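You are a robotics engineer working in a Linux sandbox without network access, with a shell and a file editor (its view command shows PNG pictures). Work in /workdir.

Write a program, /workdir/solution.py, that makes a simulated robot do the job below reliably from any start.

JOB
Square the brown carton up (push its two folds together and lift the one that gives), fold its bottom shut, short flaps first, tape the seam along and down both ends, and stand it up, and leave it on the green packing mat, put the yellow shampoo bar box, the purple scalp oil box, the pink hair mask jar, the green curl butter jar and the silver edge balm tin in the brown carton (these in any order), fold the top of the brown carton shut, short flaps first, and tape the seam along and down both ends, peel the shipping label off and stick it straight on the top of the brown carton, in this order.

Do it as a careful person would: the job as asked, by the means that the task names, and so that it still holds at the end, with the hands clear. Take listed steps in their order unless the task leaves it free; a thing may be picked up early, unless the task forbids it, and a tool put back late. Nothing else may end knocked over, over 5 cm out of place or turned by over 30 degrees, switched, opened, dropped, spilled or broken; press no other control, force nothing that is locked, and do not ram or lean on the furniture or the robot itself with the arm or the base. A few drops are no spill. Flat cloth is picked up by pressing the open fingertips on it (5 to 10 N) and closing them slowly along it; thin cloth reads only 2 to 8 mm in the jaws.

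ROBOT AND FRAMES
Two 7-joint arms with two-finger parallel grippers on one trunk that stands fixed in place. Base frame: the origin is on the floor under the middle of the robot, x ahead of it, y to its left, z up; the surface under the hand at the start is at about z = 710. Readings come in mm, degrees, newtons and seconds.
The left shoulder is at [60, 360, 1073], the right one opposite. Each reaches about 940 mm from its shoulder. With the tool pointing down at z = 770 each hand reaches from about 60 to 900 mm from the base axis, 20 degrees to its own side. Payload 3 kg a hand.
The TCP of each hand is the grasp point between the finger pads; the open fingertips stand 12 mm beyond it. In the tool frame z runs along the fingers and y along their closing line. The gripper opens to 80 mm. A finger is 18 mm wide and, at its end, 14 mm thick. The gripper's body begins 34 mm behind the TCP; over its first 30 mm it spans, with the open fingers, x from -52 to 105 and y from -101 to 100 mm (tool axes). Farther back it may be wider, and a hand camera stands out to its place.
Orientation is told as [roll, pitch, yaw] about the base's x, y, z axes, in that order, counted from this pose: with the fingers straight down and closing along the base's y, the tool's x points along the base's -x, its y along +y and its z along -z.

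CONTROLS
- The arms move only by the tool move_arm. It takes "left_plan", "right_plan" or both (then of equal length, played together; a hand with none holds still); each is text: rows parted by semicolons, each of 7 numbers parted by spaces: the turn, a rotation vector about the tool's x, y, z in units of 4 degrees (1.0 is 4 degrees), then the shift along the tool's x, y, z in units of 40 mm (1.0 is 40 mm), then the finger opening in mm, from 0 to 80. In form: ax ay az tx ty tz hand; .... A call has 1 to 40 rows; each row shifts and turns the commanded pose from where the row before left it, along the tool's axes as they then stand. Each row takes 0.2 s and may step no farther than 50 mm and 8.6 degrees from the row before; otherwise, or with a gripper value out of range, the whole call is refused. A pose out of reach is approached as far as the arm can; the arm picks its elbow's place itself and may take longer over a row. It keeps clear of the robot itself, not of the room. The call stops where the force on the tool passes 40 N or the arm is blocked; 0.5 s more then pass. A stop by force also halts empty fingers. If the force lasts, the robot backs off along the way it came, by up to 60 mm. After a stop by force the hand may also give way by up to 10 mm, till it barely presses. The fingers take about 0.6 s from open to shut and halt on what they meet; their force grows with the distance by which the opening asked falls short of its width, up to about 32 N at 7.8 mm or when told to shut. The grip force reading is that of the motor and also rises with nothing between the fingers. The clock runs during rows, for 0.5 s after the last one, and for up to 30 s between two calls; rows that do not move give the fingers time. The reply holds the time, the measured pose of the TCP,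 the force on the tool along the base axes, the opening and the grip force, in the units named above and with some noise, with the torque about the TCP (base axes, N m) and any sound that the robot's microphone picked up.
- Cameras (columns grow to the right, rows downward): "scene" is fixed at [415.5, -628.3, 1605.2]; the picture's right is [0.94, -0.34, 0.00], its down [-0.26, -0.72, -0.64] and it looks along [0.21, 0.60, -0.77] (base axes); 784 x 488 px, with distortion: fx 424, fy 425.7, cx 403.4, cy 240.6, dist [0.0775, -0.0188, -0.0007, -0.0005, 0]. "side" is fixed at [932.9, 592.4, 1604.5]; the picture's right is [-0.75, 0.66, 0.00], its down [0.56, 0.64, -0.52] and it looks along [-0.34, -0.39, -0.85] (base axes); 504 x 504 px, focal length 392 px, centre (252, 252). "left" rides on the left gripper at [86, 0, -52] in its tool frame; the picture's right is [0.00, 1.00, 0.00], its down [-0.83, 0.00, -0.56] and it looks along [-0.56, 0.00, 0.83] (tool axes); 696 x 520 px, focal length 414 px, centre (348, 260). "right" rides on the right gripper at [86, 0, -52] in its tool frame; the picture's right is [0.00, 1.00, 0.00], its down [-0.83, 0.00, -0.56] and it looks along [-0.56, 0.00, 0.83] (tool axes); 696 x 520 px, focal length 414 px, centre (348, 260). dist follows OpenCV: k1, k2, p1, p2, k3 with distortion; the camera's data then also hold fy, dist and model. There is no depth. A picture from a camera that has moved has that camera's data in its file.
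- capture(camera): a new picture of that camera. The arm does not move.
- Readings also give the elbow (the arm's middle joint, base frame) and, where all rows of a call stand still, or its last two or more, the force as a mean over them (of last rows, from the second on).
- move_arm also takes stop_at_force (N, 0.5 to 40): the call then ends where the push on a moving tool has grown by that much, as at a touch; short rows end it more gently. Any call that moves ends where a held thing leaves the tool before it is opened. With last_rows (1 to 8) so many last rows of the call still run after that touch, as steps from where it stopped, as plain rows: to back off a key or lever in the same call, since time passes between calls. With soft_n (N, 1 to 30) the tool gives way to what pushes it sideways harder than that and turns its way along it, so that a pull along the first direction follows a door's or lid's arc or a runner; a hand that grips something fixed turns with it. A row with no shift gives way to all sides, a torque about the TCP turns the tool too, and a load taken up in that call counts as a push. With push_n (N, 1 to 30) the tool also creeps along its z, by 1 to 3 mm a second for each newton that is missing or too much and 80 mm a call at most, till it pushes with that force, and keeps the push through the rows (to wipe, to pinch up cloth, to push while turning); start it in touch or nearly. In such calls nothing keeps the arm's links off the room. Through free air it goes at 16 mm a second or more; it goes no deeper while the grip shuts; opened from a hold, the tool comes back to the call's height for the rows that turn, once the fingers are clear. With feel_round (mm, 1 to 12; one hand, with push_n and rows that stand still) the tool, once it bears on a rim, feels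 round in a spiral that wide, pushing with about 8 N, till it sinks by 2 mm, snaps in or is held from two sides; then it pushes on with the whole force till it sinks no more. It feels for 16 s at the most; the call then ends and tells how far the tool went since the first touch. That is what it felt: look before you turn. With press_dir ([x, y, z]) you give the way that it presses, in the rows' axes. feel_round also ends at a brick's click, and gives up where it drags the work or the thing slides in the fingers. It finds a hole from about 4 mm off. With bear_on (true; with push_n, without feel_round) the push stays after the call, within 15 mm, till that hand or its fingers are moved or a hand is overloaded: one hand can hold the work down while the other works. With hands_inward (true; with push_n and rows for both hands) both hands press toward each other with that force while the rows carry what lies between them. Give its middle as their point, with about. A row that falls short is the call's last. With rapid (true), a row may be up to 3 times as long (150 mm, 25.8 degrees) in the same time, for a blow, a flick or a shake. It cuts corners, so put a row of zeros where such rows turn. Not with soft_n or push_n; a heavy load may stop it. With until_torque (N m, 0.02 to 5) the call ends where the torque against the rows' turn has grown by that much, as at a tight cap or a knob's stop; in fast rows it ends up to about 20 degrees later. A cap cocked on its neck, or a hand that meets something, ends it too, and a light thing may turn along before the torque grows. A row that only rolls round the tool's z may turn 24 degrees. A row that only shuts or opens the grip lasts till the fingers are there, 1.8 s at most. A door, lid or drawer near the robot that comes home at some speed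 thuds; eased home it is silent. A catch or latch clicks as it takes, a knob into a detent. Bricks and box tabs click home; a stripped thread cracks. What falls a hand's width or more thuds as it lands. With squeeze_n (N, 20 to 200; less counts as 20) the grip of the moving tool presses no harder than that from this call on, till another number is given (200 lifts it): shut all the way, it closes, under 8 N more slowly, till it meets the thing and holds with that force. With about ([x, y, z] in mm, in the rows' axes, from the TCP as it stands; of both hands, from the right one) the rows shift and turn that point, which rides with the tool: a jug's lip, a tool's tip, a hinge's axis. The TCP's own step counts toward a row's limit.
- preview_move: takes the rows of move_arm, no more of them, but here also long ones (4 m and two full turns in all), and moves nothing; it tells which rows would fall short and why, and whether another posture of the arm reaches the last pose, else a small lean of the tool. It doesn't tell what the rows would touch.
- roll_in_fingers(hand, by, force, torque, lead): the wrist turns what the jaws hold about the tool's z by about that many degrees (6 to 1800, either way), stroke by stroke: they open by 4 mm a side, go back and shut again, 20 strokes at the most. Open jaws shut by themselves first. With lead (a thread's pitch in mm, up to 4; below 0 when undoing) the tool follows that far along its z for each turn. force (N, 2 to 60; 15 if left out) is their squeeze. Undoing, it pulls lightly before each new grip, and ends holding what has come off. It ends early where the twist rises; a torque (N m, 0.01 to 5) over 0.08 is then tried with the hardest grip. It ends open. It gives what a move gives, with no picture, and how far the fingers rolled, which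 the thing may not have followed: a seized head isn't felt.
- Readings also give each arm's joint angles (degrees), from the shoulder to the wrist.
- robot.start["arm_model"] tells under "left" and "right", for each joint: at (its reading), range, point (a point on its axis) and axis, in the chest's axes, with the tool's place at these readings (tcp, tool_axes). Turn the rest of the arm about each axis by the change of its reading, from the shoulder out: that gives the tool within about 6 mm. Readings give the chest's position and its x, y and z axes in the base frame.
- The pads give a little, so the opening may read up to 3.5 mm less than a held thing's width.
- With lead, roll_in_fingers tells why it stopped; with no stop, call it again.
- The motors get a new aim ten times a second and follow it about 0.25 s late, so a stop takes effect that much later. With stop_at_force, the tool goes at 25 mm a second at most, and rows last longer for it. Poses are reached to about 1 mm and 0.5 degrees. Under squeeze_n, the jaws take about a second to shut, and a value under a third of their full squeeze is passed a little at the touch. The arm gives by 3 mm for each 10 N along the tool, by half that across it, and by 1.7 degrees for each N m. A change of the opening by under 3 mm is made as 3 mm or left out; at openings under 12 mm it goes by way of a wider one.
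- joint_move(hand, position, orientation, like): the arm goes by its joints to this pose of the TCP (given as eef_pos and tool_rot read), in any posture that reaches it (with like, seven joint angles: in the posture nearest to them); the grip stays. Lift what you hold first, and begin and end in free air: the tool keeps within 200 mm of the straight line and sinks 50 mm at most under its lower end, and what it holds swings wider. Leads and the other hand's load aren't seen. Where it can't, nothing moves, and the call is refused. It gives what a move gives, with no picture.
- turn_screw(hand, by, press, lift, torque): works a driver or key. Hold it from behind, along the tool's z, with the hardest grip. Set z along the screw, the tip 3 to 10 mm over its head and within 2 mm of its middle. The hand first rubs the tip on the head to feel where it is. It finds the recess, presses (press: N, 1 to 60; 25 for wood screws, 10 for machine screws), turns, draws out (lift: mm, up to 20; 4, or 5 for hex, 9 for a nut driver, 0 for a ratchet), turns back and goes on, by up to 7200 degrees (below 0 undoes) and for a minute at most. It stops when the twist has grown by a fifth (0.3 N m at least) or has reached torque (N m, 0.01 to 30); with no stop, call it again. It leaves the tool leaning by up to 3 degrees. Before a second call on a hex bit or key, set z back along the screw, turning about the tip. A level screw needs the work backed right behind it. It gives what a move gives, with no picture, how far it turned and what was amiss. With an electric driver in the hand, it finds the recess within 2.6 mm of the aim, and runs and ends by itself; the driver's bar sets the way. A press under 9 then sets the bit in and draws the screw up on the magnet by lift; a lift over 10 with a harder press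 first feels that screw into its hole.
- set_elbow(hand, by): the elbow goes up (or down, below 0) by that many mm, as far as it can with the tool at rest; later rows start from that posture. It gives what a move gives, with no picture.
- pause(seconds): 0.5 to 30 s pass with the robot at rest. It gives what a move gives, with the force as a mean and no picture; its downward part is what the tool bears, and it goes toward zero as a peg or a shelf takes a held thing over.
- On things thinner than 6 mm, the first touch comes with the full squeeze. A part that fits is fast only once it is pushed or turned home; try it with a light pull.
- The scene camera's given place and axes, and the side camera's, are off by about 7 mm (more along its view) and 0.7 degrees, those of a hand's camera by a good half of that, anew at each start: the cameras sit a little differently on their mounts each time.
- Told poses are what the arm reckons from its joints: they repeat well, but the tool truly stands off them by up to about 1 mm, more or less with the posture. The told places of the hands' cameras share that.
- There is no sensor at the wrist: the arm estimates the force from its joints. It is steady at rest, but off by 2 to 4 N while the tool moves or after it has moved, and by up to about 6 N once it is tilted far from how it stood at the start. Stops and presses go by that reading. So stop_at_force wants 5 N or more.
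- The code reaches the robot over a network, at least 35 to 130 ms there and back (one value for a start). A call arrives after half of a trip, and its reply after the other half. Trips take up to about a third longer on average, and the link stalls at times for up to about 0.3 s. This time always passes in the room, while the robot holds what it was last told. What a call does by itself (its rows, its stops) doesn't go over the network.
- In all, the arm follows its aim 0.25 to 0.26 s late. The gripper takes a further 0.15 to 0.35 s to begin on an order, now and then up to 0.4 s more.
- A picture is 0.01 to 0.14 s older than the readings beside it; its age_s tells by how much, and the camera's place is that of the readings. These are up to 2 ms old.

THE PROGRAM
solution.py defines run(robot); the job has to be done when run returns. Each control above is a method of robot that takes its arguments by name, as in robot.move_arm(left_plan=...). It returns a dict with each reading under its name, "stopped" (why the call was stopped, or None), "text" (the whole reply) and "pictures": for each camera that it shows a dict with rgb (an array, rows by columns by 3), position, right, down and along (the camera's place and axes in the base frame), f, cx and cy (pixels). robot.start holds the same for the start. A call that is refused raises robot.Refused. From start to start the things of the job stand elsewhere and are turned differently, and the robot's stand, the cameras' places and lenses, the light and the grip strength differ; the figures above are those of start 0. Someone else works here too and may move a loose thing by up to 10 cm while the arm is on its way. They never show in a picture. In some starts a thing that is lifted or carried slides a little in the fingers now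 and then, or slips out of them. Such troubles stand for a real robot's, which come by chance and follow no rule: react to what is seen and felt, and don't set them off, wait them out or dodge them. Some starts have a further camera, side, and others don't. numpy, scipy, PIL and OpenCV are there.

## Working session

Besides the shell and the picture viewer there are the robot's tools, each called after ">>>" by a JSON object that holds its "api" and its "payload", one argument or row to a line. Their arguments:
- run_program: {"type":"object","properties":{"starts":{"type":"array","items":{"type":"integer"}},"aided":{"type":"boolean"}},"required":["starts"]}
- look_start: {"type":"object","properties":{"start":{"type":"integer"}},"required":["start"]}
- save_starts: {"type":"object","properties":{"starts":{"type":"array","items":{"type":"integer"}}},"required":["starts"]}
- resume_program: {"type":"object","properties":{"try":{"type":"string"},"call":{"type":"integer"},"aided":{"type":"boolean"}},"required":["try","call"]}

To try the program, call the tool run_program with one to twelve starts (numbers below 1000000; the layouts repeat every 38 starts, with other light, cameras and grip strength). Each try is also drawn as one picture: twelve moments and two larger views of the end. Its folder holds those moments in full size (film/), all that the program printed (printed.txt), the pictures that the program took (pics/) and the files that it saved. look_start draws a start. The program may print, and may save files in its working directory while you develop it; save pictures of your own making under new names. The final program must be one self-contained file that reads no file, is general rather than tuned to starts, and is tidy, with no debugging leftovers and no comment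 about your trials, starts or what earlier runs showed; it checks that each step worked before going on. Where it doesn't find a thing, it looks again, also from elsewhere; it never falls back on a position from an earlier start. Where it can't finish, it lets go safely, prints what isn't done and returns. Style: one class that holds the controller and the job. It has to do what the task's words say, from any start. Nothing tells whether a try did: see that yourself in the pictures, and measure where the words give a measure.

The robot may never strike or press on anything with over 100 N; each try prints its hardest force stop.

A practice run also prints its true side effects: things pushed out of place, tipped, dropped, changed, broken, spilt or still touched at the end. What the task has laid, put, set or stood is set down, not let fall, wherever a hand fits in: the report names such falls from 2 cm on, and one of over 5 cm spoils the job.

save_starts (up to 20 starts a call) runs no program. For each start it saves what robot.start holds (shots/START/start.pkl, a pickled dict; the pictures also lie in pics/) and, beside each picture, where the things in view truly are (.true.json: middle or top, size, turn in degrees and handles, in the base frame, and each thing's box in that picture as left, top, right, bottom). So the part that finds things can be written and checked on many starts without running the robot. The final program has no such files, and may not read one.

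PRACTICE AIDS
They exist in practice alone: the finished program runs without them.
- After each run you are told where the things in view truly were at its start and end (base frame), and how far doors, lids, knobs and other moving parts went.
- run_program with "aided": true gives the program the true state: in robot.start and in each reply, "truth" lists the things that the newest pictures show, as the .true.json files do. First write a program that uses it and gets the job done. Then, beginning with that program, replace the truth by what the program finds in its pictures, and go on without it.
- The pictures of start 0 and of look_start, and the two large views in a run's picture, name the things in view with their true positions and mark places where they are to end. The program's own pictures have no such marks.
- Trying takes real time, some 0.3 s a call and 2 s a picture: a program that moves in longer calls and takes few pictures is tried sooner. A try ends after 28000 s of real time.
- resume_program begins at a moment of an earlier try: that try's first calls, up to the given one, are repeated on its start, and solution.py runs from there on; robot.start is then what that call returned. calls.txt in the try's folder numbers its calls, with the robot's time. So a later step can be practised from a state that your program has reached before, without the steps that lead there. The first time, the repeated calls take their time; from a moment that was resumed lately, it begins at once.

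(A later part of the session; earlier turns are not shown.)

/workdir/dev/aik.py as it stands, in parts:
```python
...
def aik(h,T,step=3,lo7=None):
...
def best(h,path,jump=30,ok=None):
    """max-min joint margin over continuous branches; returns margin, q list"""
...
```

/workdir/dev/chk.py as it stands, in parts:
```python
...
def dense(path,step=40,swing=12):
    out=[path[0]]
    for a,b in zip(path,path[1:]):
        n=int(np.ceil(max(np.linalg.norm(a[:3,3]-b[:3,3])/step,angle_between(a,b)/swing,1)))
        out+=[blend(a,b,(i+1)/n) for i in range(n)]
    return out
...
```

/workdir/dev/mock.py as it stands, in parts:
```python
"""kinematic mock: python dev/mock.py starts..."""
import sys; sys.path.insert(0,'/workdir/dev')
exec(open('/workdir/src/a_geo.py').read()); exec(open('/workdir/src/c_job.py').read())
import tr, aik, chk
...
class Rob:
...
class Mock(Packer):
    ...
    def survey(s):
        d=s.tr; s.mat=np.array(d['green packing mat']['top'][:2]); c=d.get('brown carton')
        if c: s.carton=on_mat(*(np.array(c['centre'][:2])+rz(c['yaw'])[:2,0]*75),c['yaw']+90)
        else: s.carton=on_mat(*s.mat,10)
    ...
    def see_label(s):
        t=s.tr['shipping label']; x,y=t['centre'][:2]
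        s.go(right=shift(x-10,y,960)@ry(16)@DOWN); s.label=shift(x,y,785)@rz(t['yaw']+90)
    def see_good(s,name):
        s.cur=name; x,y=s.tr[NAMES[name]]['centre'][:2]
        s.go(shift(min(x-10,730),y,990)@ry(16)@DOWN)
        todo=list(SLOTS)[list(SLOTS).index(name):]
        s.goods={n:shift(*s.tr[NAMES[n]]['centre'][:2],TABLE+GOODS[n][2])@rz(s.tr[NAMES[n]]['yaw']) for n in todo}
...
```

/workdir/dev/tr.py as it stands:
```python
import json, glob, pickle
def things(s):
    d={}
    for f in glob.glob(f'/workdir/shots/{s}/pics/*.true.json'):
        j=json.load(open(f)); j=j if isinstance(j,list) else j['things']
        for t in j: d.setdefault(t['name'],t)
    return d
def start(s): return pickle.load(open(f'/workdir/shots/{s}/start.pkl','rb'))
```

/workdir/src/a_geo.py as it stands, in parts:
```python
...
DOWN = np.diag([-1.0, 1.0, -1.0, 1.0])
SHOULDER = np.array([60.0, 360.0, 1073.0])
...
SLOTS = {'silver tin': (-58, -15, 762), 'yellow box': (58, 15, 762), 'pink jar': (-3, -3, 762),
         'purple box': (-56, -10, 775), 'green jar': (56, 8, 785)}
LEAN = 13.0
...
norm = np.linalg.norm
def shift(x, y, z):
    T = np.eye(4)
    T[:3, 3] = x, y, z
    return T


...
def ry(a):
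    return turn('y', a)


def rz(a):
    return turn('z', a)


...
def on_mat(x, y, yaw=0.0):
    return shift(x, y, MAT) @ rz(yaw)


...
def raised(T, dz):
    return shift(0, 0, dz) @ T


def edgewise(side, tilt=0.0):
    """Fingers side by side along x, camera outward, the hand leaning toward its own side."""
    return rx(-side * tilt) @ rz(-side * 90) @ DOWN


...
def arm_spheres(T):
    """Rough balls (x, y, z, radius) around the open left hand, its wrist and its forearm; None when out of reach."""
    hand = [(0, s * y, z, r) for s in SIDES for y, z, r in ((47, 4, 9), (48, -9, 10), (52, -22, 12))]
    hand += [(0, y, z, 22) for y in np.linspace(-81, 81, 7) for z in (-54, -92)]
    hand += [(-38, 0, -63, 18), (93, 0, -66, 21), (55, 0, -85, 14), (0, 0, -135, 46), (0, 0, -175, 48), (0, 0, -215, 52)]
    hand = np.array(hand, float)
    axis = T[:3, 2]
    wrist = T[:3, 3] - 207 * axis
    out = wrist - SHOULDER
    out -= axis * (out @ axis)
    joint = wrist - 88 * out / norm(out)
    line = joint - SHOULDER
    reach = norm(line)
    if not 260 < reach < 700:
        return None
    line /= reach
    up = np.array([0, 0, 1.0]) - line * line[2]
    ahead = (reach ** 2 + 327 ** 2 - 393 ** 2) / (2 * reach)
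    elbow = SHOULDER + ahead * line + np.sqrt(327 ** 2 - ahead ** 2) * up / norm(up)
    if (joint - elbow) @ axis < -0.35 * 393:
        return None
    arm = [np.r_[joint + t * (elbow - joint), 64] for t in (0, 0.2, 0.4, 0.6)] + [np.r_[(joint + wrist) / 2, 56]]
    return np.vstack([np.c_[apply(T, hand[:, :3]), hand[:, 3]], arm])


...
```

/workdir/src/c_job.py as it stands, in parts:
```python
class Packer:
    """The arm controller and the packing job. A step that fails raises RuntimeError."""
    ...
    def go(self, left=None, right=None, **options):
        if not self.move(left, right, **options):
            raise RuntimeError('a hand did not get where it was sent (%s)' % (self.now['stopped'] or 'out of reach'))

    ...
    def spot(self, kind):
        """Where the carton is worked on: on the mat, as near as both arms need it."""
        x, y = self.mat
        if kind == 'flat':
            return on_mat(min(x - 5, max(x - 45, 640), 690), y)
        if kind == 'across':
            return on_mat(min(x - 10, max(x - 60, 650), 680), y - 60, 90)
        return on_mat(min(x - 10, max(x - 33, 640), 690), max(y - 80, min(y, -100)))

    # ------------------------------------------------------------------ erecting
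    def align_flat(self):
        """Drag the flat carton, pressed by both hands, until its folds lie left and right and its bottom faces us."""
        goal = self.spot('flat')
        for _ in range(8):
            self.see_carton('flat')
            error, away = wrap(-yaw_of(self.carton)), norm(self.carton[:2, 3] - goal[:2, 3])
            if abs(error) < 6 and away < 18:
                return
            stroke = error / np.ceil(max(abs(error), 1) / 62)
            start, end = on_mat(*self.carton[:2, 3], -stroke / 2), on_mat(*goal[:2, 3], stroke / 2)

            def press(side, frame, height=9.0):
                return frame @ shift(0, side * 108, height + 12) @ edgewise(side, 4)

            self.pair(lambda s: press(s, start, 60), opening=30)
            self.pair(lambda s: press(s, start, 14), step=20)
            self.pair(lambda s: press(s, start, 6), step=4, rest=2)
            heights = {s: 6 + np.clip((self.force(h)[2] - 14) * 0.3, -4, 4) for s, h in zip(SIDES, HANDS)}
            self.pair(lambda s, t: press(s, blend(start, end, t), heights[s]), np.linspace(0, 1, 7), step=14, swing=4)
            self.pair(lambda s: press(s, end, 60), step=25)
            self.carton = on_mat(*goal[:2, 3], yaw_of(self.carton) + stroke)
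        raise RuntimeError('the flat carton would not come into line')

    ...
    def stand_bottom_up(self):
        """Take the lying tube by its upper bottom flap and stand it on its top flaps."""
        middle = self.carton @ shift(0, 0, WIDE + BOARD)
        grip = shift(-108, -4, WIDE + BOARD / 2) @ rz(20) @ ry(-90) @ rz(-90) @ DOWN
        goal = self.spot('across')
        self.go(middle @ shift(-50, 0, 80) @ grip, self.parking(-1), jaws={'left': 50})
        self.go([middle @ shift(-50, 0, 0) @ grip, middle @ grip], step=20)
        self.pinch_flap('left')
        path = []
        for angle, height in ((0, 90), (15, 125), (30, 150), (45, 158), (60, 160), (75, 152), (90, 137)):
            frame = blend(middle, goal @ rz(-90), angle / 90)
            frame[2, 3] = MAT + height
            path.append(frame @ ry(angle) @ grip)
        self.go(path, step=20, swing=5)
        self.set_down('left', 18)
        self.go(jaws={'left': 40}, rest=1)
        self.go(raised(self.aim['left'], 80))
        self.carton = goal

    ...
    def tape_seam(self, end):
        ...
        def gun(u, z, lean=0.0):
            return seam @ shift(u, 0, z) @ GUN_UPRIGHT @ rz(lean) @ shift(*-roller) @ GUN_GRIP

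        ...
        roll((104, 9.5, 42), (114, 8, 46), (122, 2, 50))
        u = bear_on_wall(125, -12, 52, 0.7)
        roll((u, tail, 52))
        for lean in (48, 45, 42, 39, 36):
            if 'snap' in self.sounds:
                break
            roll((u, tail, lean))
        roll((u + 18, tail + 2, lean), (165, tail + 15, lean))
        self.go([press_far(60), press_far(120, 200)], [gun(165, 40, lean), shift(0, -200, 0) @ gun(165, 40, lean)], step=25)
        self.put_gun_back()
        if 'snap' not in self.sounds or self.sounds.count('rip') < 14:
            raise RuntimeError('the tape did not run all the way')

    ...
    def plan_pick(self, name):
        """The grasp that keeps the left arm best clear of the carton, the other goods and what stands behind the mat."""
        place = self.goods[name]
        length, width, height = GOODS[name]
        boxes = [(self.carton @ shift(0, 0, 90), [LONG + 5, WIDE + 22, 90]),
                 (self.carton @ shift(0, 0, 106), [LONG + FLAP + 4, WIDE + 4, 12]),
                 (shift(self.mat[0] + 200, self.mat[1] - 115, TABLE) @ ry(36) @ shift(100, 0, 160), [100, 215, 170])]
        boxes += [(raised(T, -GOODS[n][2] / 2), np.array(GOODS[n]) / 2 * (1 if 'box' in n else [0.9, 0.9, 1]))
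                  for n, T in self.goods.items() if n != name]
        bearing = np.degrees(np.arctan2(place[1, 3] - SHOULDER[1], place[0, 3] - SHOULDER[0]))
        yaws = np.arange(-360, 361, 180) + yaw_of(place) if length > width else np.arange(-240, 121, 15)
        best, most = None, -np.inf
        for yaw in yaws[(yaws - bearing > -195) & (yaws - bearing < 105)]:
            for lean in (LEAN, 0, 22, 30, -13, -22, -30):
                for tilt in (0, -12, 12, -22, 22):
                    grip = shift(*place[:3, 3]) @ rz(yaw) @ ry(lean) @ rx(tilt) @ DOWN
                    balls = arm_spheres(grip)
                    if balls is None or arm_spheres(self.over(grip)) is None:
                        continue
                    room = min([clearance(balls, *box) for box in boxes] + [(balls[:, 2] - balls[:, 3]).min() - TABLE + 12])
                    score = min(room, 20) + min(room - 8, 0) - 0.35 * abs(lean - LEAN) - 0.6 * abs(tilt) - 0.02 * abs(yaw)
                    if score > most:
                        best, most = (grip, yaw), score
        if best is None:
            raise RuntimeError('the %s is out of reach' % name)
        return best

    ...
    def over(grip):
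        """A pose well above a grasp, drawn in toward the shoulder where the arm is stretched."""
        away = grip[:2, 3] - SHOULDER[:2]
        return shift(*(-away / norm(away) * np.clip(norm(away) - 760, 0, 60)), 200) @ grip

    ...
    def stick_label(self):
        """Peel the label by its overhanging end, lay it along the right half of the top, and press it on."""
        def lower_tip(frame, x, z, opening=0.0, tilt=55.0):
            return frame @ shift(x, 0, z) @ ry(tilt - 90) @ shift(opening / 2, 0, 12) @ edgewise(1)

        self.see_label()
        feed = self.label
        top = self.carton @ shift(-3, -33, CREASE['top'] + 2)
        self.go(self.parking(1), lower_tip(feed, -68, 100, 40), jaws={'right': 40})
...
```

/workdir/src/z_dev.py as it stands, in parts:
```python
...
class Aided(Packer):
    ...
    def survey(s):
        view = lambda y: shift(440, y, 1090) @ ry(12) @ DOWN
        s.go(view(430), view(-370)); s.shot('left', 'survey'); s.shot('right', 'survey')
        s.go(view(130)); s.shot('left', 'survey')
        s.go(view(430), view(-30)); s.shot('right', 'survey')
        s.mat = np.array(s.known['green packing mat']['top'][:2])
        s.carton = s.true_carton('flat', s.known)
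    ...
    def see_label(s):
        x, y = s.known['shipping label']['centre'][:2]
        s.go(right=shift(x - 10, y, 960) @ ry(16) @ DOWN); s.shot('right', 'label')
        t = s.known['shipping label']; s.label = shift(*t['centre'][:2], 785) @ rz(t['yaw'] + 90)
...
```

```bash
cd /workdir && python - <<'E'
import re
p='src/c_job.py'; s=open(p).read()
s=s.replace("""        if kind == 'across':
            return on_mat(min(x - 10, max(x - 60, 650), 680), y - 60, 90)
        return on_mat(min(x - 10, max(x - 33, 640), 690), max(y - 80, min(y, -100)))
""","""        if kind == 'tube':
            return on_mat(min(x - 10, max(x - 60, 630), 680), np.clip(60, y - 60, y + 60), 90)
        if kind == 'across':
            return on_mat(min(x - 10, max(x - 60, 650), 695), y - 60, 90)
        x, y = min(x - 10, max(x - 33, 640), 690), max(y - 80, min(y, -100))
        return on_mat(x, y, -np.clip(0.4 * (x - 650) + 0.1 * y, 0, 20))
""")
s=s.replace("""        goal = self.spot('across')
        self.go(middle @ shift(-50, 0, 80)""","""        goal = self.spot('tube')
        self.go(middle @ shift(-50, 0, 80)""")
s=s.replace("self.go(raised(self.aim['left'], 80))\n        self.carton = goal","self.go([raised(self.aim['left'], 40), shift(-50, 20, 60) @ self.aim['left']])\n        self.carton = goal")
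s=s.replace("""            start, end = on_mat(*self.carton[:2, 3], -stroke / 2), on_mat(*goal[:2, 3], stroke / 2)
""","""            line = -goal[1, 3] / 7
            start, end = on_mat(*self.carton[:2, 3], line - stroke / 2), on_mat(*goal[:2, 3], line + stroke / 2)
""")
s=s.replace("[gun(165, 40, lean), shift(0, -200, 0) @ gun(165, 40, lean)]","[gun(165, 40, lean), shift(70, -170, 40) @ gun(165, 40, lean)]")
open(p,'w').write(s)
p='src/a_geo.py'; s=open(p).read()
s=s.replace("260 < reach < 700","260 < reach < 710"); open(p,'w').write(s)
E
(python dev/mock.py 0 1 4 6 7 > /tmp/a.txt &  python dev/mock.py 11 8 17 28 33 > /tmp/b.txt; wait); grep -hv "^LR fold_l" /tmp/a.txt /tmp/b.txt; sed -n 536,556p src/c_job.py
```

```text
t 591.8
ERR the silver tin is out of reach 0()
r stick_label:547 JUMP 1(0)
r stick_label:555 JUMP 1(0) 7(0)
r tape_seam:372 4(2)
r tape_seam:372 JUMP 4(0) 6(0)
r stick_label:550 JUMP 7(0)
t 599.5999999999998
r stick_label:547 JUMP 11(0) 17(0) 28(0)
r stick_label:555 JUMP 11(0) 8(0) 33(0)
r stick_label:542 JUMP 8(0) 33(0)
r tape_seam:372 JUMP 17(0)
r stick_label:547 17(1)
r stick_label:543 JUMP 28(0)
r stick_label:555 33(3)
            return frame @ shift(x, 0, z) @ ry(tilt - 90) @ shift(opening / 2, 0, 12) @ edgewise(1)

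        self.see_label()
        feed = self.label
        top = self.carton @ shift(-3, -33, CREASE['top'] + 2)
        self.go(self.parking(1), lower_tip(feed, -68, 100, 40), jaws={'right': 40})
        self.go(right=lower_tip(feed, -68, 20, 40), step=25)
        self.go(right=[lower_tip(feed, x, z, 40) for x, z in ((-68, -16), (-47, -16), (-43, 4), (-35, 23))], step=8)
        for opening in (20, 0):
            self.go(right=lower_tip(feed, -35, 23, opening), jaws={'right': opening}, step=4, rest=1)
        self.go(right=[lower_tip(feed, x, z) for x, z in ((-20, 50), (0, 80), (0, 170))], step=10)
        self.go(right=[lower_tip(top, -5, 150, 0, 50), lower_tip(top, -2, 100, 0, 45)], step=25)
        self.go(right=[lower_tip(top, x, z, 0, 45) for x, z in ((-2, 84), (-22, 60), (-33, 36), (-37, 20))], step=5)
        self.go(right=lower_tip(top, -37, 20, 16, 45), jaws={'right': 16}, step=4, rest=2)
        self.go(right=[lower_tip(top, x, z, 16, 45) for x, z in ((-60, 19), (-85, 22), (-85, 70))], step=6)

        def dab(x, z):
            return top @ shift(x + 3, 0, z + 12) @ DOWN

        self.go(right=dab(38, 50), jaws={'right': 24})
        for x in (38, 0, -38):
```

```bash
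cd /workdir && cat > /tmp/lab.py <<'E'
import sys; sys.path.insert(0,'/workdir/dev')
exec(open('/workdir/src/a_geo.py').read())
import aik, tr, chk
def lower_tip(frame,x,z,opening,tilt,side):
    return frame @ shift(x, 0, z) @ ry(tilt - 90) @ shift(opening / 2, 0, 12) @ edgewise(side)
print(tr.things(0)['shipping label'])
def spot(x,y):
    x, y = min(x - 10, max(x - 33, 640), 690), max(y - 80, min(y, -100))
    return on_mat(x, y, -np.clip(0.4 * (x - 650) + 0.1 * y, 0, 20))
for side in (1,-1):
  for t1,t2 in ((55,45),(62,50),(68,55)):
    o=[];o2=[]
    for k in range(38):
        d=tr.things(k); t=d['shipping label']; feed=shift(*t['centre'][:2],785)@rz(t['yaw']+90)
        top=spot(*d['green packing mat']['top'][:2])@shift(-3,-33,104.7)
        p=[lower_tip(feed,x,z,w,t1,side) for x,z,w in ((-68,100,40),(-68,-16,40),(-35,23,40),(0,80,0),(0,170,0))]
        p2=[lower_tip(top,x,z,w,t2,side) for x,z,w in ((-5,150,0),(-2,84,0),(-37,20,0),(-85,22,16),(-85,70,16))]
        o.append(int(aik.best('right',chk.dense(p))[0])); o2.append(int(aik.best('right',chk.dense(p2))[0]))
    print(side,t1,'feed',o); print(side,t2,'top ',o2)
E
python /tmp/lab.py
```

```text
{'name': 'shipping label', 'centre': [706.0, -417.0, 785.0], 'size': [76.0, 114.0, 0.0], 'yaw': -95.0, 'tilt': 0, 'foot_top_z': [784.0, 786.0], 'box': [63, 119, 109, 148]}
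1 55 feed [38, 37, 29, 16, 22, 47, 18, 34, 18, 29, 35, 31, 27, 29, 39, 30, 19, -4, 38, 31, 23, 35, 25, 25, 28, 29, 25, 30, -4, 30, 15, 38, 38, 18, 16, 42, 32, 35]
1 45 top  [43, 46, 42, 42, 35, 43, 37, 43, 43, 40, 37, 46, 37, 42, 43, 39, 43, 37, 43, 37, 43, 35, 37, 43, 37, 37, 40, 43, 43, 42, 35, 43, 37, 39, 39, 37, 42, 42]
1 62 feed [42, 37, 30, 23, 20, 46, 19, 39, 11, 31, 40, 35, 28, 27, 39, 34, 18, 12, 42, 32, 26, 35, 21, 13, 24, 30, 25, 28, 1, 31, 11, 39, 42, 15, 13, 45, 34, 41]
1 50 top  [34, 43, 37, 37, 34, 34, 36, 40, 37, 34, 36, 43, 36, 37, 34, 37, 34, 36, 34, 36, 40, 34, 36, 37, 36, 36, 34, 37, 34, 33, 34, 34, 36, 37, 37, 36, 37, 33]
1 68 feed [42, 40, 31, 19, 19, 48, 15, 41, 4, 32, 42, 36, 29, 28, 41, 35, 20, 13, 49, 34, 22, 37, 22, 15, 26, 31, 24, 28, 11, 32, 12, 42, 44, 10, 15, 48, 35, 43]
1 55 top  [30, 37, 31, 31, 25, 30, 28, 34, 31, 28, 28, 40, 28, 31, 30, 31, 30, 28, 30, 28, 34, 25, 28, 31, 28, 28, 28, 31, 30, 28, 25, 30, 28, 31, 31, 28, 31, 28]
-1 55 feed [38, 38, 29, 15, 15, 38, 11, 35, 18, 29, 35, 31, 27, 28, 36, 31, 11, -4, 47, 31, 23, 34, 16, 29, 19, 29, 25, 30, -4, 30, 7, 41, 37, 18, -9, 39, 32, 35]
-1 45 top  [45, 58, 42, 42, 35, 45, 37, 56, 48, 48, 37, 60, 37, 42, 45, 39, 45, 37, 45, 37, 56, 35, 37, 54, 37, 37, 48, 54, 45, 42, 35, 45, 37, 39, 39, 37, 42, 42]
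-1 62 feed [44, 38, 30, 23, 18, 41, 14, 39, 19, 31, 40, 35, 28, 27, 39, 34, 13, 18, 45, 33, 25, 35, 19, 24, 22, 30, 25, 28, -10, 31, 10, 44, 39, 15, 8, 42, 34, 41]
-1 50 top  [43, 58, 42, 42, 36, 43, 36, 57, 49, 48, 36, 60, 36, 42, 43, 38, 43, 36, 43, 36, 57, 36, 36, 55, 36, 36, 48, 55, 43, 41, 36, 43, 36, 38, 38, 36, 42, 41]
-1 68 feed [44, 40, 31, 20, 19, 49, 15, 41, 16, 32, 42, 37, 29, 28, 40, 35, 18, 13, 54, 34, 22, 36, 22, 25, 25, 31, 24, 29, 11, 32, 12, 42, 39, 15, 9, 44, 35, 43]
-1 55 top  [43, 59, 43, 43, 32, 43, 34, 59, 49, 48, 34, 60, 34, 43, 43, 38, 43, 34, 43, 34, 59, 32, 34, 56, 34, 34, 48, 56, 43, 39, 32, 43, 34, 38, 38, 34, 43, 39]
```

```bash
cd /workdir && python - <<'E'
p='src/c_job.py'; s=open(p).read()
s=s.replace("for lean in (LEAN, 0, 22, 30, -13, -22, -30):","for lean in (LEAN, 0, 22, 30, 38, -13, -22, -30):")
s=s.replace("""        def lower_tip(frame, x, z, opening=0.0, tilt=55.0):
            return frame @ shift(x, 0, z) @ ry(tilt - 90) @ shift(opening / 2, 0, 12) @ edgewise(1)

        self.see_label()
        feed = self.label
""","""        self.see_label()
        feed = self.label
        steep = np.interp(norm(feed[:2, 3] - SHOULDER[:2] * [1, -1]), [420, 500], [67, 55])

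        def lower_tip(frame, x, z, opening=0.0, tilt=steep):
            return frame @ shift(x, 0, z) @ ry(tilt - 90) @ shift(opening / 2, 0, 12) @ edgewise(1)

""")
s=s.replace("best, most = (grip, yaw), score","best, most = (grip, yaw), score; self.dbg = (name, round(yaw), lean, tilt, round(room))")
open(p,'w').write(s)
E
cat > /tmp/pp.py <<'E'
import sys; sys.path.insert(0,'/workdir/dev')
from mock import *
for k in map(int,sys.argv[1:]):
    m=Mock(Rob(k),k); m.survey(); m.carton=m.spot('across'); o=[]
    for n in SLOTS:
        m.see_good(n); m.plan_pick(n); d=m.dbg
        if abs(d[2]-13)>1 or d[3] or d[4]<10: o.append((d,np.round(m.goods[n][:2,3]-m.carton[:2,3]).tolist()))
    if o: print(k,*o)
E
(python /tmp/pp.py $(seq 0 18) > /tmp/a.txt & python /tmp/pp.py $(seq 19 37) > /tmp/b.txt; wait); cat /tmp/a.txt /tmp/b.txt | tr -d "'"
```

```text
20 ((purple box, -32, -22, 12, 24), [252.0, 446.0])
22 ((yellow box, -22, -13, 0, 19), [249.0, 369.0])
27 ((pink jar, 0, 0, 0, 29), [-182.0, -12.0])
31 ((purple box, -31, -13, 0, 33), [204.0, 390.0])
32 ((pink jar, -15, 0, 0, 20), [-172.0, -1.0])
34 ((purple box, -17, 0, 0, 33), [234.0, 368.0])Traceback (most recent call last):
  File "/tmp/pp.py", line 6, in <module>
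    m.see_good(n); m.plan_pick(n); d=m.dbg
                   ~~~~~~~~~~~^^^
  File "<string>", line 480, in plan_pick
RuntimeError: the silver tin is out of reach
```

```bash
cd /workdir && cat > /tmp/q.py <<'E'
import sys; sys.path.insert(0,'/workdir/dev')
from mock import *
for yaw in (-180,-195):
  for lean in (22,30,38,45):
    g=shift(920,211,738)@rz(yaw)@ry(lean)@DOWN
    print(yaw,lean,arm_spheres(g) is not None,arm_spheres(Packer.over(g)) is not None,[ (aik.aik('left',T)[1].max() if len(aik.aik('left',T)[1]) else None) for T in (g,Packer.over(g))])
E
python /tmp/q.py; grep -n "short\|reach" runs/045_start0/printed.txt | head -3
```

```text
-180 22 False True [None, np.float64(48.13747846739652)]
-180 30 False True [None, np.float64(54.063725515716804)]
-180 38 False True [np.float64(13.244605366645558), np.float64(52.10147437376383)]
-180 45 False True [np.float64(13.029891628718161), np.float64(49.94910598111473)]
-195 22 False True [None, np.float64(42.362340987037506)]
-195 30 False True [None, np.float64(46.423156419760836)]
-195 38 False True [np.float64(13.487678549126215), np.float64(48.520031793653324)]
-195 45 False True [np.float64(12.976350814133795), np.float64(43.467876706406244)]
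```

```bash
cd /workdir && sed -i 's/260 < reach < 710/260 < reach < 716/' src/a_geo.py && python /tmp/pp.py $(seq 0 18) | tr -d "'"
```

```text
0 ((silver tin, -60, -30, 22, 13), [270.0, 216.0])
5 ((purple box, 77, 30, 0, 34), [-275.0, 316.0])
7 ((silver tin, -135, 22, 0, 27), [243.0, 371.0])
8 ((silver tin, -30, 13.0, 0, 7), [173.0, 129.0])
9 ((silver tin, -150, 22, 0, 27), [244.0, 458.0])
11 ((pink jar, 0, -30, 0, 17), [-133.0, 36.0])
14 ((green jar, -150, 22, 0, 41), [250.0, 443.0])
16 ((purple box, -23, -13, 0, 33), [211.0, 339.0])
```

```bash
cd /workdir && sed -i 's/; self.dbg = (name, round(yaw), lean, tilt, round(room))//' src/c_job.py && cat src/a_geo.py src/c_job.py src/z_dev.py > solution.py && python -c "import solution" && python dev/mock.py 0 | grep -v "^LR fold"
```

```text
t 589.1999999999998
```

>>> {"api": "run_program", "payload": {
  "starts": [0,1,6,33],
  "aided": true
}}

```text
start 0: the program ran to its end; ended at 40 s after 30 calls; force stops 1, the hardest at 43 N; side effects: none; picture: runs/055_start0/film.png
truly, at the start (base frame, mm): brown carton middle [675.0, 123.0, 714.0], turned -85.0 degrees; green packing mat top [660.0, 55.0, 712.0], turned -90.0 degrees; yellow shampoo bar box middle [687.0, 489.0, 725.0], turned -23.0 degrees; brown carton inside top [631.0, 119.0, 790.0], turned -85.0 degrees; purple scalp oil box middle [729.0, 384.0, 727.0], turned -65.0 degrees; pink hair mask jar middle [592.0, 341.0, 731.0], turned 34.0 degrees; green curl butter jar middle [403.0, 332.0, 731.0], turned 111.0 degrees; silver edge balm tin middle [920.0, 211.0, 724.0], turned 70.0 degrees; shipping label middle [706.0, -417.0, 785.0], turned -95.0 degrees; brown carton back bottom flap middle [600.0, -34.0,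 723.0], turned to 0.0 degrees (shut 90.0, open 0.0); brown carton right bottom flap middle [607.0, -64.0, 716.0], turned to -0.0 degrees (shut 90.0, open 0.0); brown carton back wall middle [689.0, -26.0, 723.0], turned to 178.0 degrees (shut 90.0, open 0.0); brown carton front bottom flap middle [586.0, 115.0, 714.0], turned to 0.0 degrees (shut 90.0, open 0.0); brown carton right wall middle [692.0, -56.0, 716.0], turned to 2.0 degrees (shut 90.0, open 0.0); brown carton left bottom flap middle [588.0, 146.0, 720.0], turned to 0.0 degrees (shut 90.0, open 0.0); red tape gun middle [620.0, -250.0, 739.0], turned 0.0 degrees
truly, at the end (base frame, mm): brown carton middle [644.0, 142.0, 714.0], turned -89.0 degrees; green packing mat top [660.0, 55.0, 712.0], turned -90.0 degrees; yellow shampoo bar box middle [687.0, 489.0, 725.0], turned -23.0 degrees; brown carton inside top [599.0, 141.0, 790.0], turned -89.0 degrees; purple scalp oil box middle [729.0, 384.0, 727.0], turned -65.0 degrees; pink hair mask jar middle [592.0, 341.0, 731.0], turned 34.0 degrees; green curl butter jar middle [403.0, 332.0, 731.0], turned 111.0 degrees; silver edge balm tin middle [920.0, 211.0, 724.0], turned 70.0 degrees; shipping label middle [706.0, -417.0, 785.0], turned -95.0 degrees; brown carton left wall middle [644.0, 172.0, 720.0], turned to 2.1 degrees (shut 90.0, open 0.0); brown carton left top flap middle [728.0, 173.0, 720.0], turned to 0.1 degrees (shut 90.0, open 0.0); brown carton left bottom flap middle [559.0, 170.0, 721.0], turned to -0.1 degrees (shut 90.0, open 0.0); brown carton right wall middle [648.0, -39.0, 717.0], turned to 2.1 degrees (shut 90.0, open 0.0); brown carton back wall middle [647.0, -8.0, 723.0], turned to 177.9 degrees (shut 90.0, open 0.0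); brown carton front top flap middle [733.0, 143.0, 714.0], turned to 0.3 degrees (shut 90.0, open 0.0); brown carton right bottom flap middle [563.0, -40.0, 717.0], turned to 0.4 degrees (shut 90.0, open 0.0)
truly, parts that move: brown carton back bottom flap turns from 90 (shut) to 0 (open) degrees: 0 at the start, 0 to 0 on the way, 0 at the end; brown carton right bottom flap turns from 90 (shut) to 0 (open) degrees: -0 at the start, -0 to 0.4 on the way, 0.4 at the end; brown carton back wall turns from 90 (shut) to 0 (open) degrees: 178 at the start, 177.9 to 178 on the way, 177.9 at the end; brown carton front bottom flap turns from 90 (shut) to 0 (open) degrees: 0 at the start, 0 to 0 on the way, 0 at the end; brown carton right wall turns from 90 (shut) to 0 (open) degrees: 2 at the start, 2 to 2.1 on the way, 2.1 at the end; brown carton left bottom flap turns from 90 (shut) to 0 (open) degrees: 0 at the start, -0.1 to 0 on the way, -0.1 at the end; brown carton left wall turns from 90 (shut) to 0 (open) degrees: 2 at the start, 2 to 2.1 on the way, 2.1 at the end; brown carton left top flap turns from 90 (shut) to 0 (open) degrees: 0 at the start, 0 to 0.1 on the way, 0.1 at the end
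FAILED a hand did not get where it was sent (stopped in row 8 (left hand): the force on the tool passed its limit at 43 N (the readings are from after the stop); the commanded pose is now the measured one) [('square_up', 350), ('pair', 250), ('go', 245)]

start 1: the program ran to its end; ended at 155 s after 85 calls; force stops 1, the hardest at 40 N; side effects: none; picture: runs/055_start1/film.png
truly, at the start (base frame, mm): brown carton middle [697.0, 243.0, 714.0], turned -147.0 degrees; green packing mat top [760.0, 155.0, 712.0], turned -90.0 degrees; yellow shampoo bar box middle [585.0, 519.0, 725.0], turned 135.0 degrees; brown carton inside top [673.0, 281.0, 790.0], turned -147.0 degrees; purple scalp oil box middle [792.0, 544.0, 727.0], turned -161.0 degrees; pink hair mask jar middle [881.0, 450.0, 731.0], turned 81.0 degrees; green curl butter jar middle [654.0, 613.0, 731.0], turned 45.0 degrees; silver edge balm tin middle [782.0, 408.0, 724.0], turned 80.0 degrees; shipping label middle [651.0, -298.0, 785.0], turned -99.0 degrees; brown carton right top flap middle [592.0, 74.0, 716.0], turned to -0.0 degrees (shut 90.0, open 0.0); brown carton back top flap middle [620.0, 87.0, 723.0], turned to 0.0 degrees (shut 90.0, open 0.0); brown carton back wall middle [571.0, 162.0, 723.0], turned to 178.0 degrees (shut 90.0, open 0.0); brown carton front bottom flap middle [649.0, 318.0, 714.0], turned to 0.0 degrees (shut 90.0, open 0.0); brown carton left bottom flap middle [676.0, 331.0, 720.0], turned to 0.0 degrees (shut 90.0, open 0.0); brown carton back bottom flap middle [523.0, 236.0, 723.0], turned to 0.0 degrees (shut 90.0, open 0.0); brown carton right bottom flap middle [500.0, 216.0, 716.0], turned to -0.0 degrees (shut 90.0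, open 0.0)
truly, at the end (base frame, mm): brown carton middle [662.0, 2.0, 838.0], turned -20.0 degrees; green packing mat top [760.0, 155.0, 712.0], turned -90.0 degrees; yellow shampoo bar box middle [585.0, 519.0, 725.0], turned 135.0 degrees; purple scalp oil box middle [792.0, 544.0, 727.0], turned -161.0 degrees; pink hair mask jar middle [881.0, 450.0, 731.0], turned 81.0 degrees; green curl butter jar middle [654.0, 613.0, 731.0], turned 45.0 degrees; silver edge balm tin middle [782.0, 408.0, 724.0], turned 80.0 degrees; shipping label middle [651.0, -298.0, 785.0], turned -99.0 degrees; red tape gun middle [806.0, -146.0, 739.0], turned -4.0 degrees; label feeder middle [677.0, -302.0, 747.0], turned -99.0 degrees; brown carton right top flap middle [792.0, 37.0, 754.0], turned to -0.0 degrees (shut 90.0, open 0.0); brown carton right wall middle [792.0, 38.0, 838.0], turned to 87.4 degrees (shut 90.0, open 0.0); brown carton back bottom flap middle [710.0, 117.0, 913.0], turned to 51.0 degrees (shut 90.0, open 0.0); brown carton left bottom flap middle [626.0, 95.0, 884.0], turned to 92.4 degrees (shut 90.0, open 0.0); brown carton back wall middle [720.0, 145.0, 838.0], turned to 92.6 degrees (shut 90.0, open 0.0); brown carton front bottom flap middle [672.0, 30.0, 913.0], turned to 51.5 degrees (shut 90.0, open 0.0)
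truly, parts that move: brown carton right top flap turns from 90 (shut) to 0 (open) degrees: -0 at the start, -0 to -0 on the way, -0 at the end; brown carton back top flap turns from 90 (shut) to 0 (open) degrees: 0 at the start, 0 to 0 on the way, 0 at the end; brown carton back wall turns from 90 (shut) to 0 (open) degrees: 178 at the start, 45.4 to 178 on the way, 92.6 at the end; brown carton front bottom flap turns from 90 (shut) to 0 (open) degrees: 0 at the start, -1.2 to 90.4 on the way, 51.5 at the end; brown carton left bottom flap turns from 90 (shut) to 0 (open) degrees: 0 at the start, -0.1 to 156.9 on the way, 92.4 at the end; brown carton back bottom flap turns from 90 (shut) to 0 (open) degrees: 0 at the start, -2.4 to 89.7 on the way, 51 at the end; brown carton right bottom flap turns from 90 (shut) to 0 (open) degrees: -0 at the start, -0 to 147.6 on the way, 89 at the end; brown carton right wall turns from 90 (shut) to 0 (open) degrees: 2 at the start, 2 to 134.6 on the way, 87.4 at the end
FAILED a hand did not get where it was sent (stopped in row 4 (right hand): the force on the tool passed its limit at 40 N (the readings are from after the stop); the commanded pose is now the measured one) [('tape_seam', 510), ('take_gun', 465)]

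start 6: the program ran to its end; ended at 72 s after 50 calls; force stops 1, the hardest at 43 N; side effects: none; picture: runs/055_start6/film.png
truly, at the start (base frame, mm): brown carton middle [487.0, -74.0, 714.0], turned 135.0 degrees; green packing mat top [610.0, 5.0, 712.0], turned -90.0 degrees; yellow shampoo bar box middle [410.0, 311.0, 725.0], turned -150.0 degrees; brown carton inside top [517.0, -43.0, 791.0], turned 135.0 degrees; purple scalp oil box middle [760.0, 350.0, 727.0], turned -71.0 degrees; pink hair mask jar middle [713.0, 249.0, 731.0], turned -4.0 degrees; green curl butter jar middle [621.0, 450.0, 731.0], turned -30.0 degrees; silver edge balm tin middle [534.0, 427.0, 724.0], turned -2.0 degrees; shipping label middle [503.0, -446.0, 785.0], turned -79.0 degrees; red tape gun middle [566.0, -275.0, 739.0], turned -1.0 degrees; brown carton left bottom flap middle [568.0, -36.0, 722.0], turned to 0.0 degrees (shut 90.0, open 0.0); brown carton left wall middle [508.0, -95.0, 721.0], turned to 2.0 degrees (shut 90.0, open 0.0); brown carton left top flap middle [447.0, -155.0, 720.0], turned to 0.0 degrees (shut 90.0, open 0.0); brown carton front bottom flap middle [550.0, -12.0, 715.0], turned to 0.0 degrees (shut 90.0, open 0.0); carton leaflet middle [890.0, 8.0, 843.0], turned -83.0 degrees; brown carton front top flap middle [424.0, -137.0, 713.0], turned to 0.1 degrees (shut 90.0, open 0.0)
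truly, at the end (base frame, mm): brown carton middle [605.0, 95.0, 714.0], turned -89.0 degrees; green packing mat top [610.0, 5.0, 712.0], turned -90.0 degrees; yellow shampoo bar box middle [410.0, 311.0, 725.0], turned -150.0 degrees; brown carton inside top [561.0, 94.0, 790.0], turned -89.0 degrees; purple scalp oil box middle [760.0, 350.0, 727.0], turned -71.0 degrees; pink hair mask jar middle [713.0, 249.0, 731.0], turned -4.0 degrees; silver edge balm tin middle [534.0, 427.0, 724.0], turned -2.0 degrees; shipping label middle [503.0, -446.0, 785.0], turned -79.0 degrees; brown carton left wall middle [605.0, 125.0, 721.0], turned to 2.6 degrees (shut 90.0, open 0.0); brown carton left top flap middle [690.0, 126.0, 721.0], turned to -0.1 degrees (shut 90.0, open 0.0); brown carton left bottom flap middle [520.0, 123.0, 721.0], turned to -0.0 degrees (shut 90.0, open 0.0); brown carton right wall middle [608.0, -86.0, 717.0], turned to 2.6 degrees (shut 90.0, open 0.0); red tape gun middle [566.0, -275.0, 739.0], turned -1.0 degrees; brown carton back wall middle [608.0, -55.0, 724.0], turned to 177.4 degrees (shut 90.0, open 0.0); brown carton front top flap middle [694.0, 96.0, 714.0], turned to 0.5 degrees (shut 90.0, open 0.0); brown carton right bottom flap middle [523.0, -87.0, 718.0], turned to 0.8 degrees (shut 90.0, open 0.0)
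truly, parts that move: brown carton left bottom flap turns from 90 (shut) to 0 (open) degrees: 0 at the start, 0 to 0.3 on the way, -0 at the end; brown carton left wall turns from 90 (shut) to 0 (open) degrees: 2 at the start, 2 to 2.6 on the way, 2.6 at the end; brown carton left top flap turns from 90 (shut) to 0 (open) degrees: 0 at the start, -0.1 to 0.4 on the way, -0.1 at the end; brown carton front bottom flap turns from 90 (shut) to 0 (open) degrees: 0 at the start, 0 to 0.2 on the way, 0 at the end; brown carton front top flap turns from 90 (shut) to 0 (open) degrees: 0.1 at the start, -0.1 to 0.5 on the way, 0.5 at the end; brown carton back bottom flap turns from 90 (shut) to 0 (open) degrees: 0 at the start, 0 to 1 on the way, 0.4 at the end; brown carton right bottom flap turns from 90 (shut) to 0 (open) degrees: -0 at the start, -0.6 to 0.8 on the way, 0.8 at the end; brown carton back wall turns from 90 (shut) to 0 (open) degrees: 178 at the start, 177.4 to 178 on the way, 177.4 at the end
FAILED a hand did not get where it was sent (stopped in row 8 (right hand): the force on the tool passed its limit at 43 N (the readings are from after the stop); the commanded pose is now the measured one) [('square_up', 350), ('pair', 250), ('go', 245)]

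start 33: the program ran to its end; ended at 53 s after 40 calls; force stops 1, the hardest at 45 N; side effects: none; picture: runs/055_start33/film.png
truly, at the start (base frame, mm): brown carton middle [477.0, 107.0, 714.0], turned -6.0 degrees; green packing mat top [610.0, 55.0, 712.0], turned -90.0 degrees; yellow shampoo bar box middle [570.0, 358.0, 725.0], turned -139.0 degrees; brown carton inside top [473.0, 62.0, 790.0], turned -6.0 degrees; purple scalp oil box middle [697.0, 382.0, 727.0], turned -116.0 degrees; pink hair mask jar middle [443.0, 322.0, 731.0], turned -14.0 degrees; green curl butter jar middle [604.0, 497.0, 731.0], turned 114.0 degrees; silver edge balm tin middle [510.0, 449.0, 724.0], turned 84.0 degrees; shipping label middle [491.0, -393.0, 785.0], turned -111.0 degrees; brown carton left bottom flap middle [439.0, 25.0, 720.0], turned to 0.0 degrees (shut 90.0, open 0.0); brown carton front bottom flap middle [468.0, 18.0, 714.0], turned to 0.0 degrees (shut 90.0, open 0.0); brown carton left top flap middle [455.0, 194.0, 720.0], turned to 0.0 degrees (shut 90.0, open 0.0); brown carton front top flap middle [485.0, 195.0, 714.0], turned to 0.0 degrees (shut 90.0, open 0.0); brown carton left wall middle [447.0, 109.0, 720.0], turned to 2.0 degrees (shut 90.0, open 0.0); brown carton back top flap middle [635.0, 181.0, 723.0], turned to 0.0 degrees (shut 90.0, open 0.0); brown carton back bottom flap middle [618.0, 4.0, 723.0], turned to 0.0 degrees (shut 90.0, open 0.0)
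truly, at the end (base frame, mm): brown carton middle [606.0, 143.0, 714.0], turned -89.0 degrees; green packing mat top [610.0, 55.0, 712.0], turned -90.0 degrees; yellow shampoo bar box middle [570.0, 358.0, 725.0], turned -139.0 degrees; brown carton inside top [561.0, 142.0, 790.0], turned -89.0 degrees; purple scalp oil box middle [697.0, 382.0, 727.0], turned -116.0 degrees; pink hair mask jar middle [443.0, 322.0, 731.0], turned -14.0 degrees; green curl butter jar middle [604.0, 497.0, 731.0], turned 114.0 degrees; silver edge balm tin middle [510.0, 449.0, 724.0], turned 84.0 degrees; shipping label middle [491.0, -393.0, 785.0], turned -111.0 degrees; brown carton left wall middle [605.0, 173.0, 720.0], turned to 2.0 degrees (shut 90.0, open 0.0); brown carton left top flap middle [690.0, 174.0, 720.0], turned to 0.3 degrees (shut 90.0, open 0.0); brown carton left bottom flap middle [520.0, 171.0, 721.0], turned to -0.5 degrees (shut 90.0, open 0.0); brown carton right wall middle [609.0, -38.0, 716.0], turned to 2.0 degrees (shut 90.0, open 0.0); brown carton back wall middle [608.0, -7.0, 723.0], turned to 178.0 degrees (shut 90.0, open 0.0); brown carton front top flap middle [694.0, 144.0, 714.0], turned to 0.1 degrees (shut 90.0, open 0.0); brown carton right top flap middle [694.0, -36.0, 716.0], turned to -0.0 degrees (shut 90.0, open 0.0)
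truly, parts that move: brown carton left bottom flap turns from 90 (shut) to 0 (open) degrees: 0 at the start, -0.5 to 0 on the way, -0.5 at the end; brown carton front bottom flap turns from 90 (shut) to 0 (open) degrees: 0 at the start, 0 to 0 on the way, 0 at the end; brown carton left top flap turns from 90 (shut) to 0 (open) degrees: 0 at the start, 0 to 0.4 on the way, 0.3 at the end; brown carton front top flap turns from 90 (shut) to 0 (open) degrees: 0 at the start, 0 to 0.1 on the way, 0.1 at the end; brown carton left wall turns from 90 (shut) to 0 (open) degrees: 2 at the start, 2 to 2 on the way, 2 at the end; brown carton back top flap turns from 90 (shut) to 0 (open) degrees: 0 at the start, 0 to 0.6 on the way, 0.5 at the end; brown carton back bottom flap turns from 90 (shut) to 0 (open) degrees: 0 at the start, 0 to 0.7 on the way, 0.5 at the end; brown carton back wall turns from 90 (shut) to 0 (open) degrees: 178 at the start, 178 to 178 on the way, 178 at the end
FAILED a hand did not get where it was sent (stopped in row 8 (right hand): the force on the tool passed its limit at 45 N (the readings are from after the stop); the commanded pose is now the measured one) [('square_up', 350), ('pair', 250), ('go', 245)]
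```

```bash
cd /workdir && for s in 0 1 6 33; do echo == $s; grep -A9 -m1 "square_up" runs/055_start$s/log.txt | cut -c1-150 | head -9; done; cat dev/e7.py | head -40
```

```text
== 0
   27 square_up:344      [643,251,760] F[0,2,-1] M-0.28 o40.0 | [642,-142,762] F[0,0,-1] M0.0 o40.0 C[643,130,714] y-90 t0 lw=2 rw=2 
   29 square_up:345      [643,251,724] F[-2,1,7] M0.1 o40.0 | [643,-141,726] F[-1,0,0] M-0.06 o40.0 C[643,130,714] y-90 t0 lw=2 rw=2 
   30 square_up:346      [643,243,725] F[0,4,0] M-0.17 o40.0 | [643,-134,726] F[-2,-4,0] M-0.14 o40.0 C[643,130,714] y-90 t0 lw=2 rw=2 
   31 square_up:348      [643,243,725] F[-1,6,0] M-0.15 o40.0 | [643,-133,734] F[-1,-6,-3] M-0.01 o40.0 C[643,130,716] y-90 t1 lw=2 rw=2 
   32 square_up:348      [644,243,725] F[0,12,0] M-0.15 o40.0 | [644,-133,734] F[0,-10,-4] M0.07 o40.0 C[644,130,715] y-90 t1 lw=2 rw=2 
   33 square_up:348      [643,243,724] F[0,17,0] M-0.15 o40.0 | [644,-134,734] F[-1,-17,-2] M-0.07 o40.0 C[644,129,715] y-90 t1 lw=2 rw=2 
   34 square_up:348      [643,243,724] F[0,17,0] M-0.13 o40.0 | [644,-133,744] F[-1,-16,-1] M-0.03 o40.0 C[644,129,718] y-90 t3 lw=2 rw=2 
   37 square_up:349      [643,251,724] F[0,12,0] M-0.22 o40.0 | [644,-118,801] F[0,-14,0] M0.03 o40.0 C[644,139,735] y-90 t12 lw=2 rw=2 
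   39 square_up:350      [644,260,768] F[0,1,-2] M-0.12 o40.0 | [646,-111,827] F[-1,1,-2] M-0.08 o40.0 C[644,142,714] y-89 t0 lw=2 rw=2 stopped in row
== 1
   31 square_up:344      [691,354,759] F[-2,1,-1] M-0.21 o40.0 | [684,-39,761] F[0,-1,1] M0.04 o40.0 C[689,232,714] y-91 t0 lw=2 rw=2 
   33 square_up:345      [691,353,724] F[0,0,0] M-0.16 o40.0 | [684,-38,726] F[0,-1,0] M-0.02 o40.0 C[689,232,714] y-91 t0 lw=2 rw=2 
   34 square_up:346      [691,346,724] F[-1,5,-1] M-0.3 o40.0 | [685,-31,726] F[1,-3,1] M-0.02 o40.0 C[688,232,714] y-91 t0 lw=2 rw=2 
   36 square_up:348      [690,346,724] F[0,8,-1] M-0.2 o40.0 | [685,-31,733] F[0,-7,-2] M0.0 o40.0 C[687,233,716] y-91 t1 lw=2 rw=2 
   36 square_up:348      [691,346,724] F[-1,12,-1] M-0.24 o40.0 | [686,-32,733] F[0,-12,-1] M-0.04 o40.0 C[688,233,714] y-91 t0 lw=2 rw=2 
   37 square_up:348      [691,346,725] F[-1,17,-1] M-0.27 o40.0 | [686,-31,733] F[-1,-17,-1] M0.04 o40.0 C[688,233,714] y-91 t0 lw=2 rw=2 
   38 square_up:348      [691,346,725] F[-1,16,0] M-0.28 o40.0 | [686,-31,743] F[1,-15,0] M0.12 o40.0 C[688,232,714] y-91 t0 lw=6 rw=6 
   42 square_up:349      [691,351,724] F[0,8,-2] M-0.13 o40.0 | [686,-12,800] F[0,-8,1] M0.05 o40.0 C[688,237,718] y-91 t2 lw=23 rw=23 
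   46 square_up:350      [691,316,838] F[0,5,0] M-0.1 o40.0 | [687,29,847] F[0,-6,5] M0.03 o40.0 C[688,216,771] y-91 t34 lw=88 rw=88 
== 6
   59 square_up:344      [605,203,760] F[-1,1,0] M-0.14 o40.0 | [604,-192,762] F[0,-1,-3] M0.02 o40.0 C[604,80,714] y-90 t0 lw=2 rw=2 
   61 square_up:345      [604,202,724] F[0,1,1] M0.05 o40.1 | [604,-191,726] F[0,-1,-2] M-0.01 o40.0 C[604,80,714] y-90 t0 lw=2 rw=2 
   62 square_up:346      [604,194,724] F[0,4,0] M-0.07 o40.1 | [604,-183,726] F[-1,-4,-1] M-0.14 o40.0 C[604,81,714] y-90 t0 lw=2 rw=2 
   63 square_up:348      [605,194,724] F[0,7,1] M-0.15 o40.0 | [603,-183,734] F[-2,-6,-3] M-0.11 o40.0 C[605,81,716] y-90 t1 lw=2 rw=2 
   64 square_up:348      [605,194,724] F[-1,13,1] M-0.07 o40.0 | [604,-183,734] F[-2,-12,-3] M-0.15 o39.9 C[605,81,716] y-90 t1 lw=2 rw=2 
   65 square_up:348      [606,194,724] F[-1,18,2] M0.01 o40.0 | [604,-183,733] F[-2,-17,-3] M-0.04 o40.1 C[605,80,716] y-90 t1 lw=2 rw=2 
   66 square_up:348      [606,194,724] F[0,18,2] M0.01 o40.0 | [604,-182,743] F[-2,-18,-1] M-0.22 o40.1 C[605,81,719] y-90 t3 lw=2 rw=2 
   69 square_up:349      [605,201,724] F[0,13,1] M-0.11 o40.0 | [605,-167,801] F[0,-14,0] M-0.02 o40.1 C[605,89,737] y-90 t13 lw=2 rw=2 
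   71 square_up:350      [606,212,765] F[-1,2,1] M-0.08 o40.0 | [606,-158,826] F[-1,0,-3] M0.03 o40.0 C[605,95,714] y-89 t0 lw=3 rw=3 stopped in row 8
== 33
   42 square_up:344      [604,252,760] F[0,1,2] M0.06 o39.9 | [610,-141,761] F[0,-1,0] M0.11 o39.9 C[606,130,714] y-89 t0 lw=2 rw=2 
   43 square_up:345      [604,251,724] F[-2,0,0] M-0.24 o39.9 | [610,-141,726] F[0,-1,-1] M-0.08 o39.9 C[606,130,714] y-89 t0 lw=2 rw=2 
   44 square_up:346      [604,244,724] F[-1,3,0] M0.04 o39.9 | [610,-134,726] F[0,-4,-1] M0.01 o39.9 C[606,130,714] y-89 t0 lw=2 rw=2 
   46 square_up:348      [604,244,724] F[-1,6,0] M0.05 o39.9 | [611,-134,734] F[0,-6,-1] M-0.09 o39.9 C[606,130,716] y-89 t1 lw=2 rw=2 
   46 square_up:348      [605,244,724] F[-2,13,0] M-0.03 o39.9 | [611,-134,734] F[-1,-12,-1] M-0.12 o39.9 C[606,130,716] y-89 t1 lw=2 rw=2 
   47 square_up:348      [605,244,724] F[-2,18,1] M0.0 o39.9 | [612,-133,734] F[0,-18,-1] M-0.13 o39.9 C[606,130,715] y-89 t1 lw=2 rw=2 
   48 square_up:348      [605,244,724] F[-2,17,1] M-0.01 o39.9 | [611,-133,744] F[1,-17,0] M0.06 o39.9 C[606,130,718] y-89 t3 lw=2 rw=2 
   51 square_up:349      [604,252,724] F[-2,14,0] M-0.15 o39.9 | [612,-118,801] F[1,-16,2] M0.17 o39.9 C[606,139,735] y-89 t12 lw=2 rw=2 
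   53 square_up:350      [605,260,764] F[-2,0,0] M-0.3 o39.9 | [612,-111,825] F[0,-2,0] M-0.12 o39.9 C[606,143,714] y-89 t0 lw=2 rw=2 stopped in row 8
def run(robot):
    b = B(robot); b.grip = {'left': 40, 'right': 40}
    def tip(C, y, z, tilt, yaw, side, up=0):
        Rm = rx(-side * tilt) @ rz(yaw) @ DOWN
        inner = rx(-side * tilt) @ [0, -side * 9, -12 + up]
        return C @ pose(np.array([0, y, z]) - inner, Rm)
    C = pose([675, 122, 712], rz(5))
    b.cmd = {'left': tip(C, 96, 0.7, 0, -90, 1), 'right': tip(C, -246, 20, 0, 90, -1)}
    def rep(n):
        c = b.thing('brown carton')
        print('  ', n, 'theta', b.theta(), c and c['centre'], c and c['tilt'], b.r['left_force'], b.r['right_force'], b.r['left_eef_pos'], b.r['right_eef_pos'])
    def at(th, psi, d, lam, rho=0):
        p = np.radians(psi); a = np.radians(th - psi)
        A = np.array([-105 + 3.5 * np.sin(p) * 0, 3.5])
        D = A + 210 * np.array([np.cos(p), np.sin(p)]); Bp = A + 150 * np.array([-np.cos(a), np.sin(a)])
        e = 3.5 * np.sin(min(np.radians(th), np.pi / 2)) - d
        b.go(left=tip(C, D[0] + e, D[1], lam, -90, 1, 3 + min(psi, 4)), right=tip(C, Bp[0] - e, Bp[1], rho, 90, -1, 7), step=8, quiet=True)
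        rep((th, psi, d))
    for a in ((14, 0, 5, 0), (22, 0, 2, 0), (32, 0, 1, 0), (45, 6, 1, 5), (60, 15, 1, 10), (75, 25, 0, 15), (90, 35, 0, 20), (100, 40, 0, 24), (110, 45, 0, 28), (120, 50, 0, 32)):
        at(*a)
    b.snap('scene', 'c0'); b.snap('side', 's0')
    for a in ((110, 45, 0, 32), (100, 35, 0, 32), (95, 25, 0, 32), (90, 15, 0, 34), (85, 8, 0, 34), (80, 4, -5, 30), (78, 4, -15, 30)):
        at(*a)
    b.snap('right', 'r1'); b.snap('left', 'l1'); b.snap('scene', 'c1'); b.snap('side', 's1'); b.tr()
```

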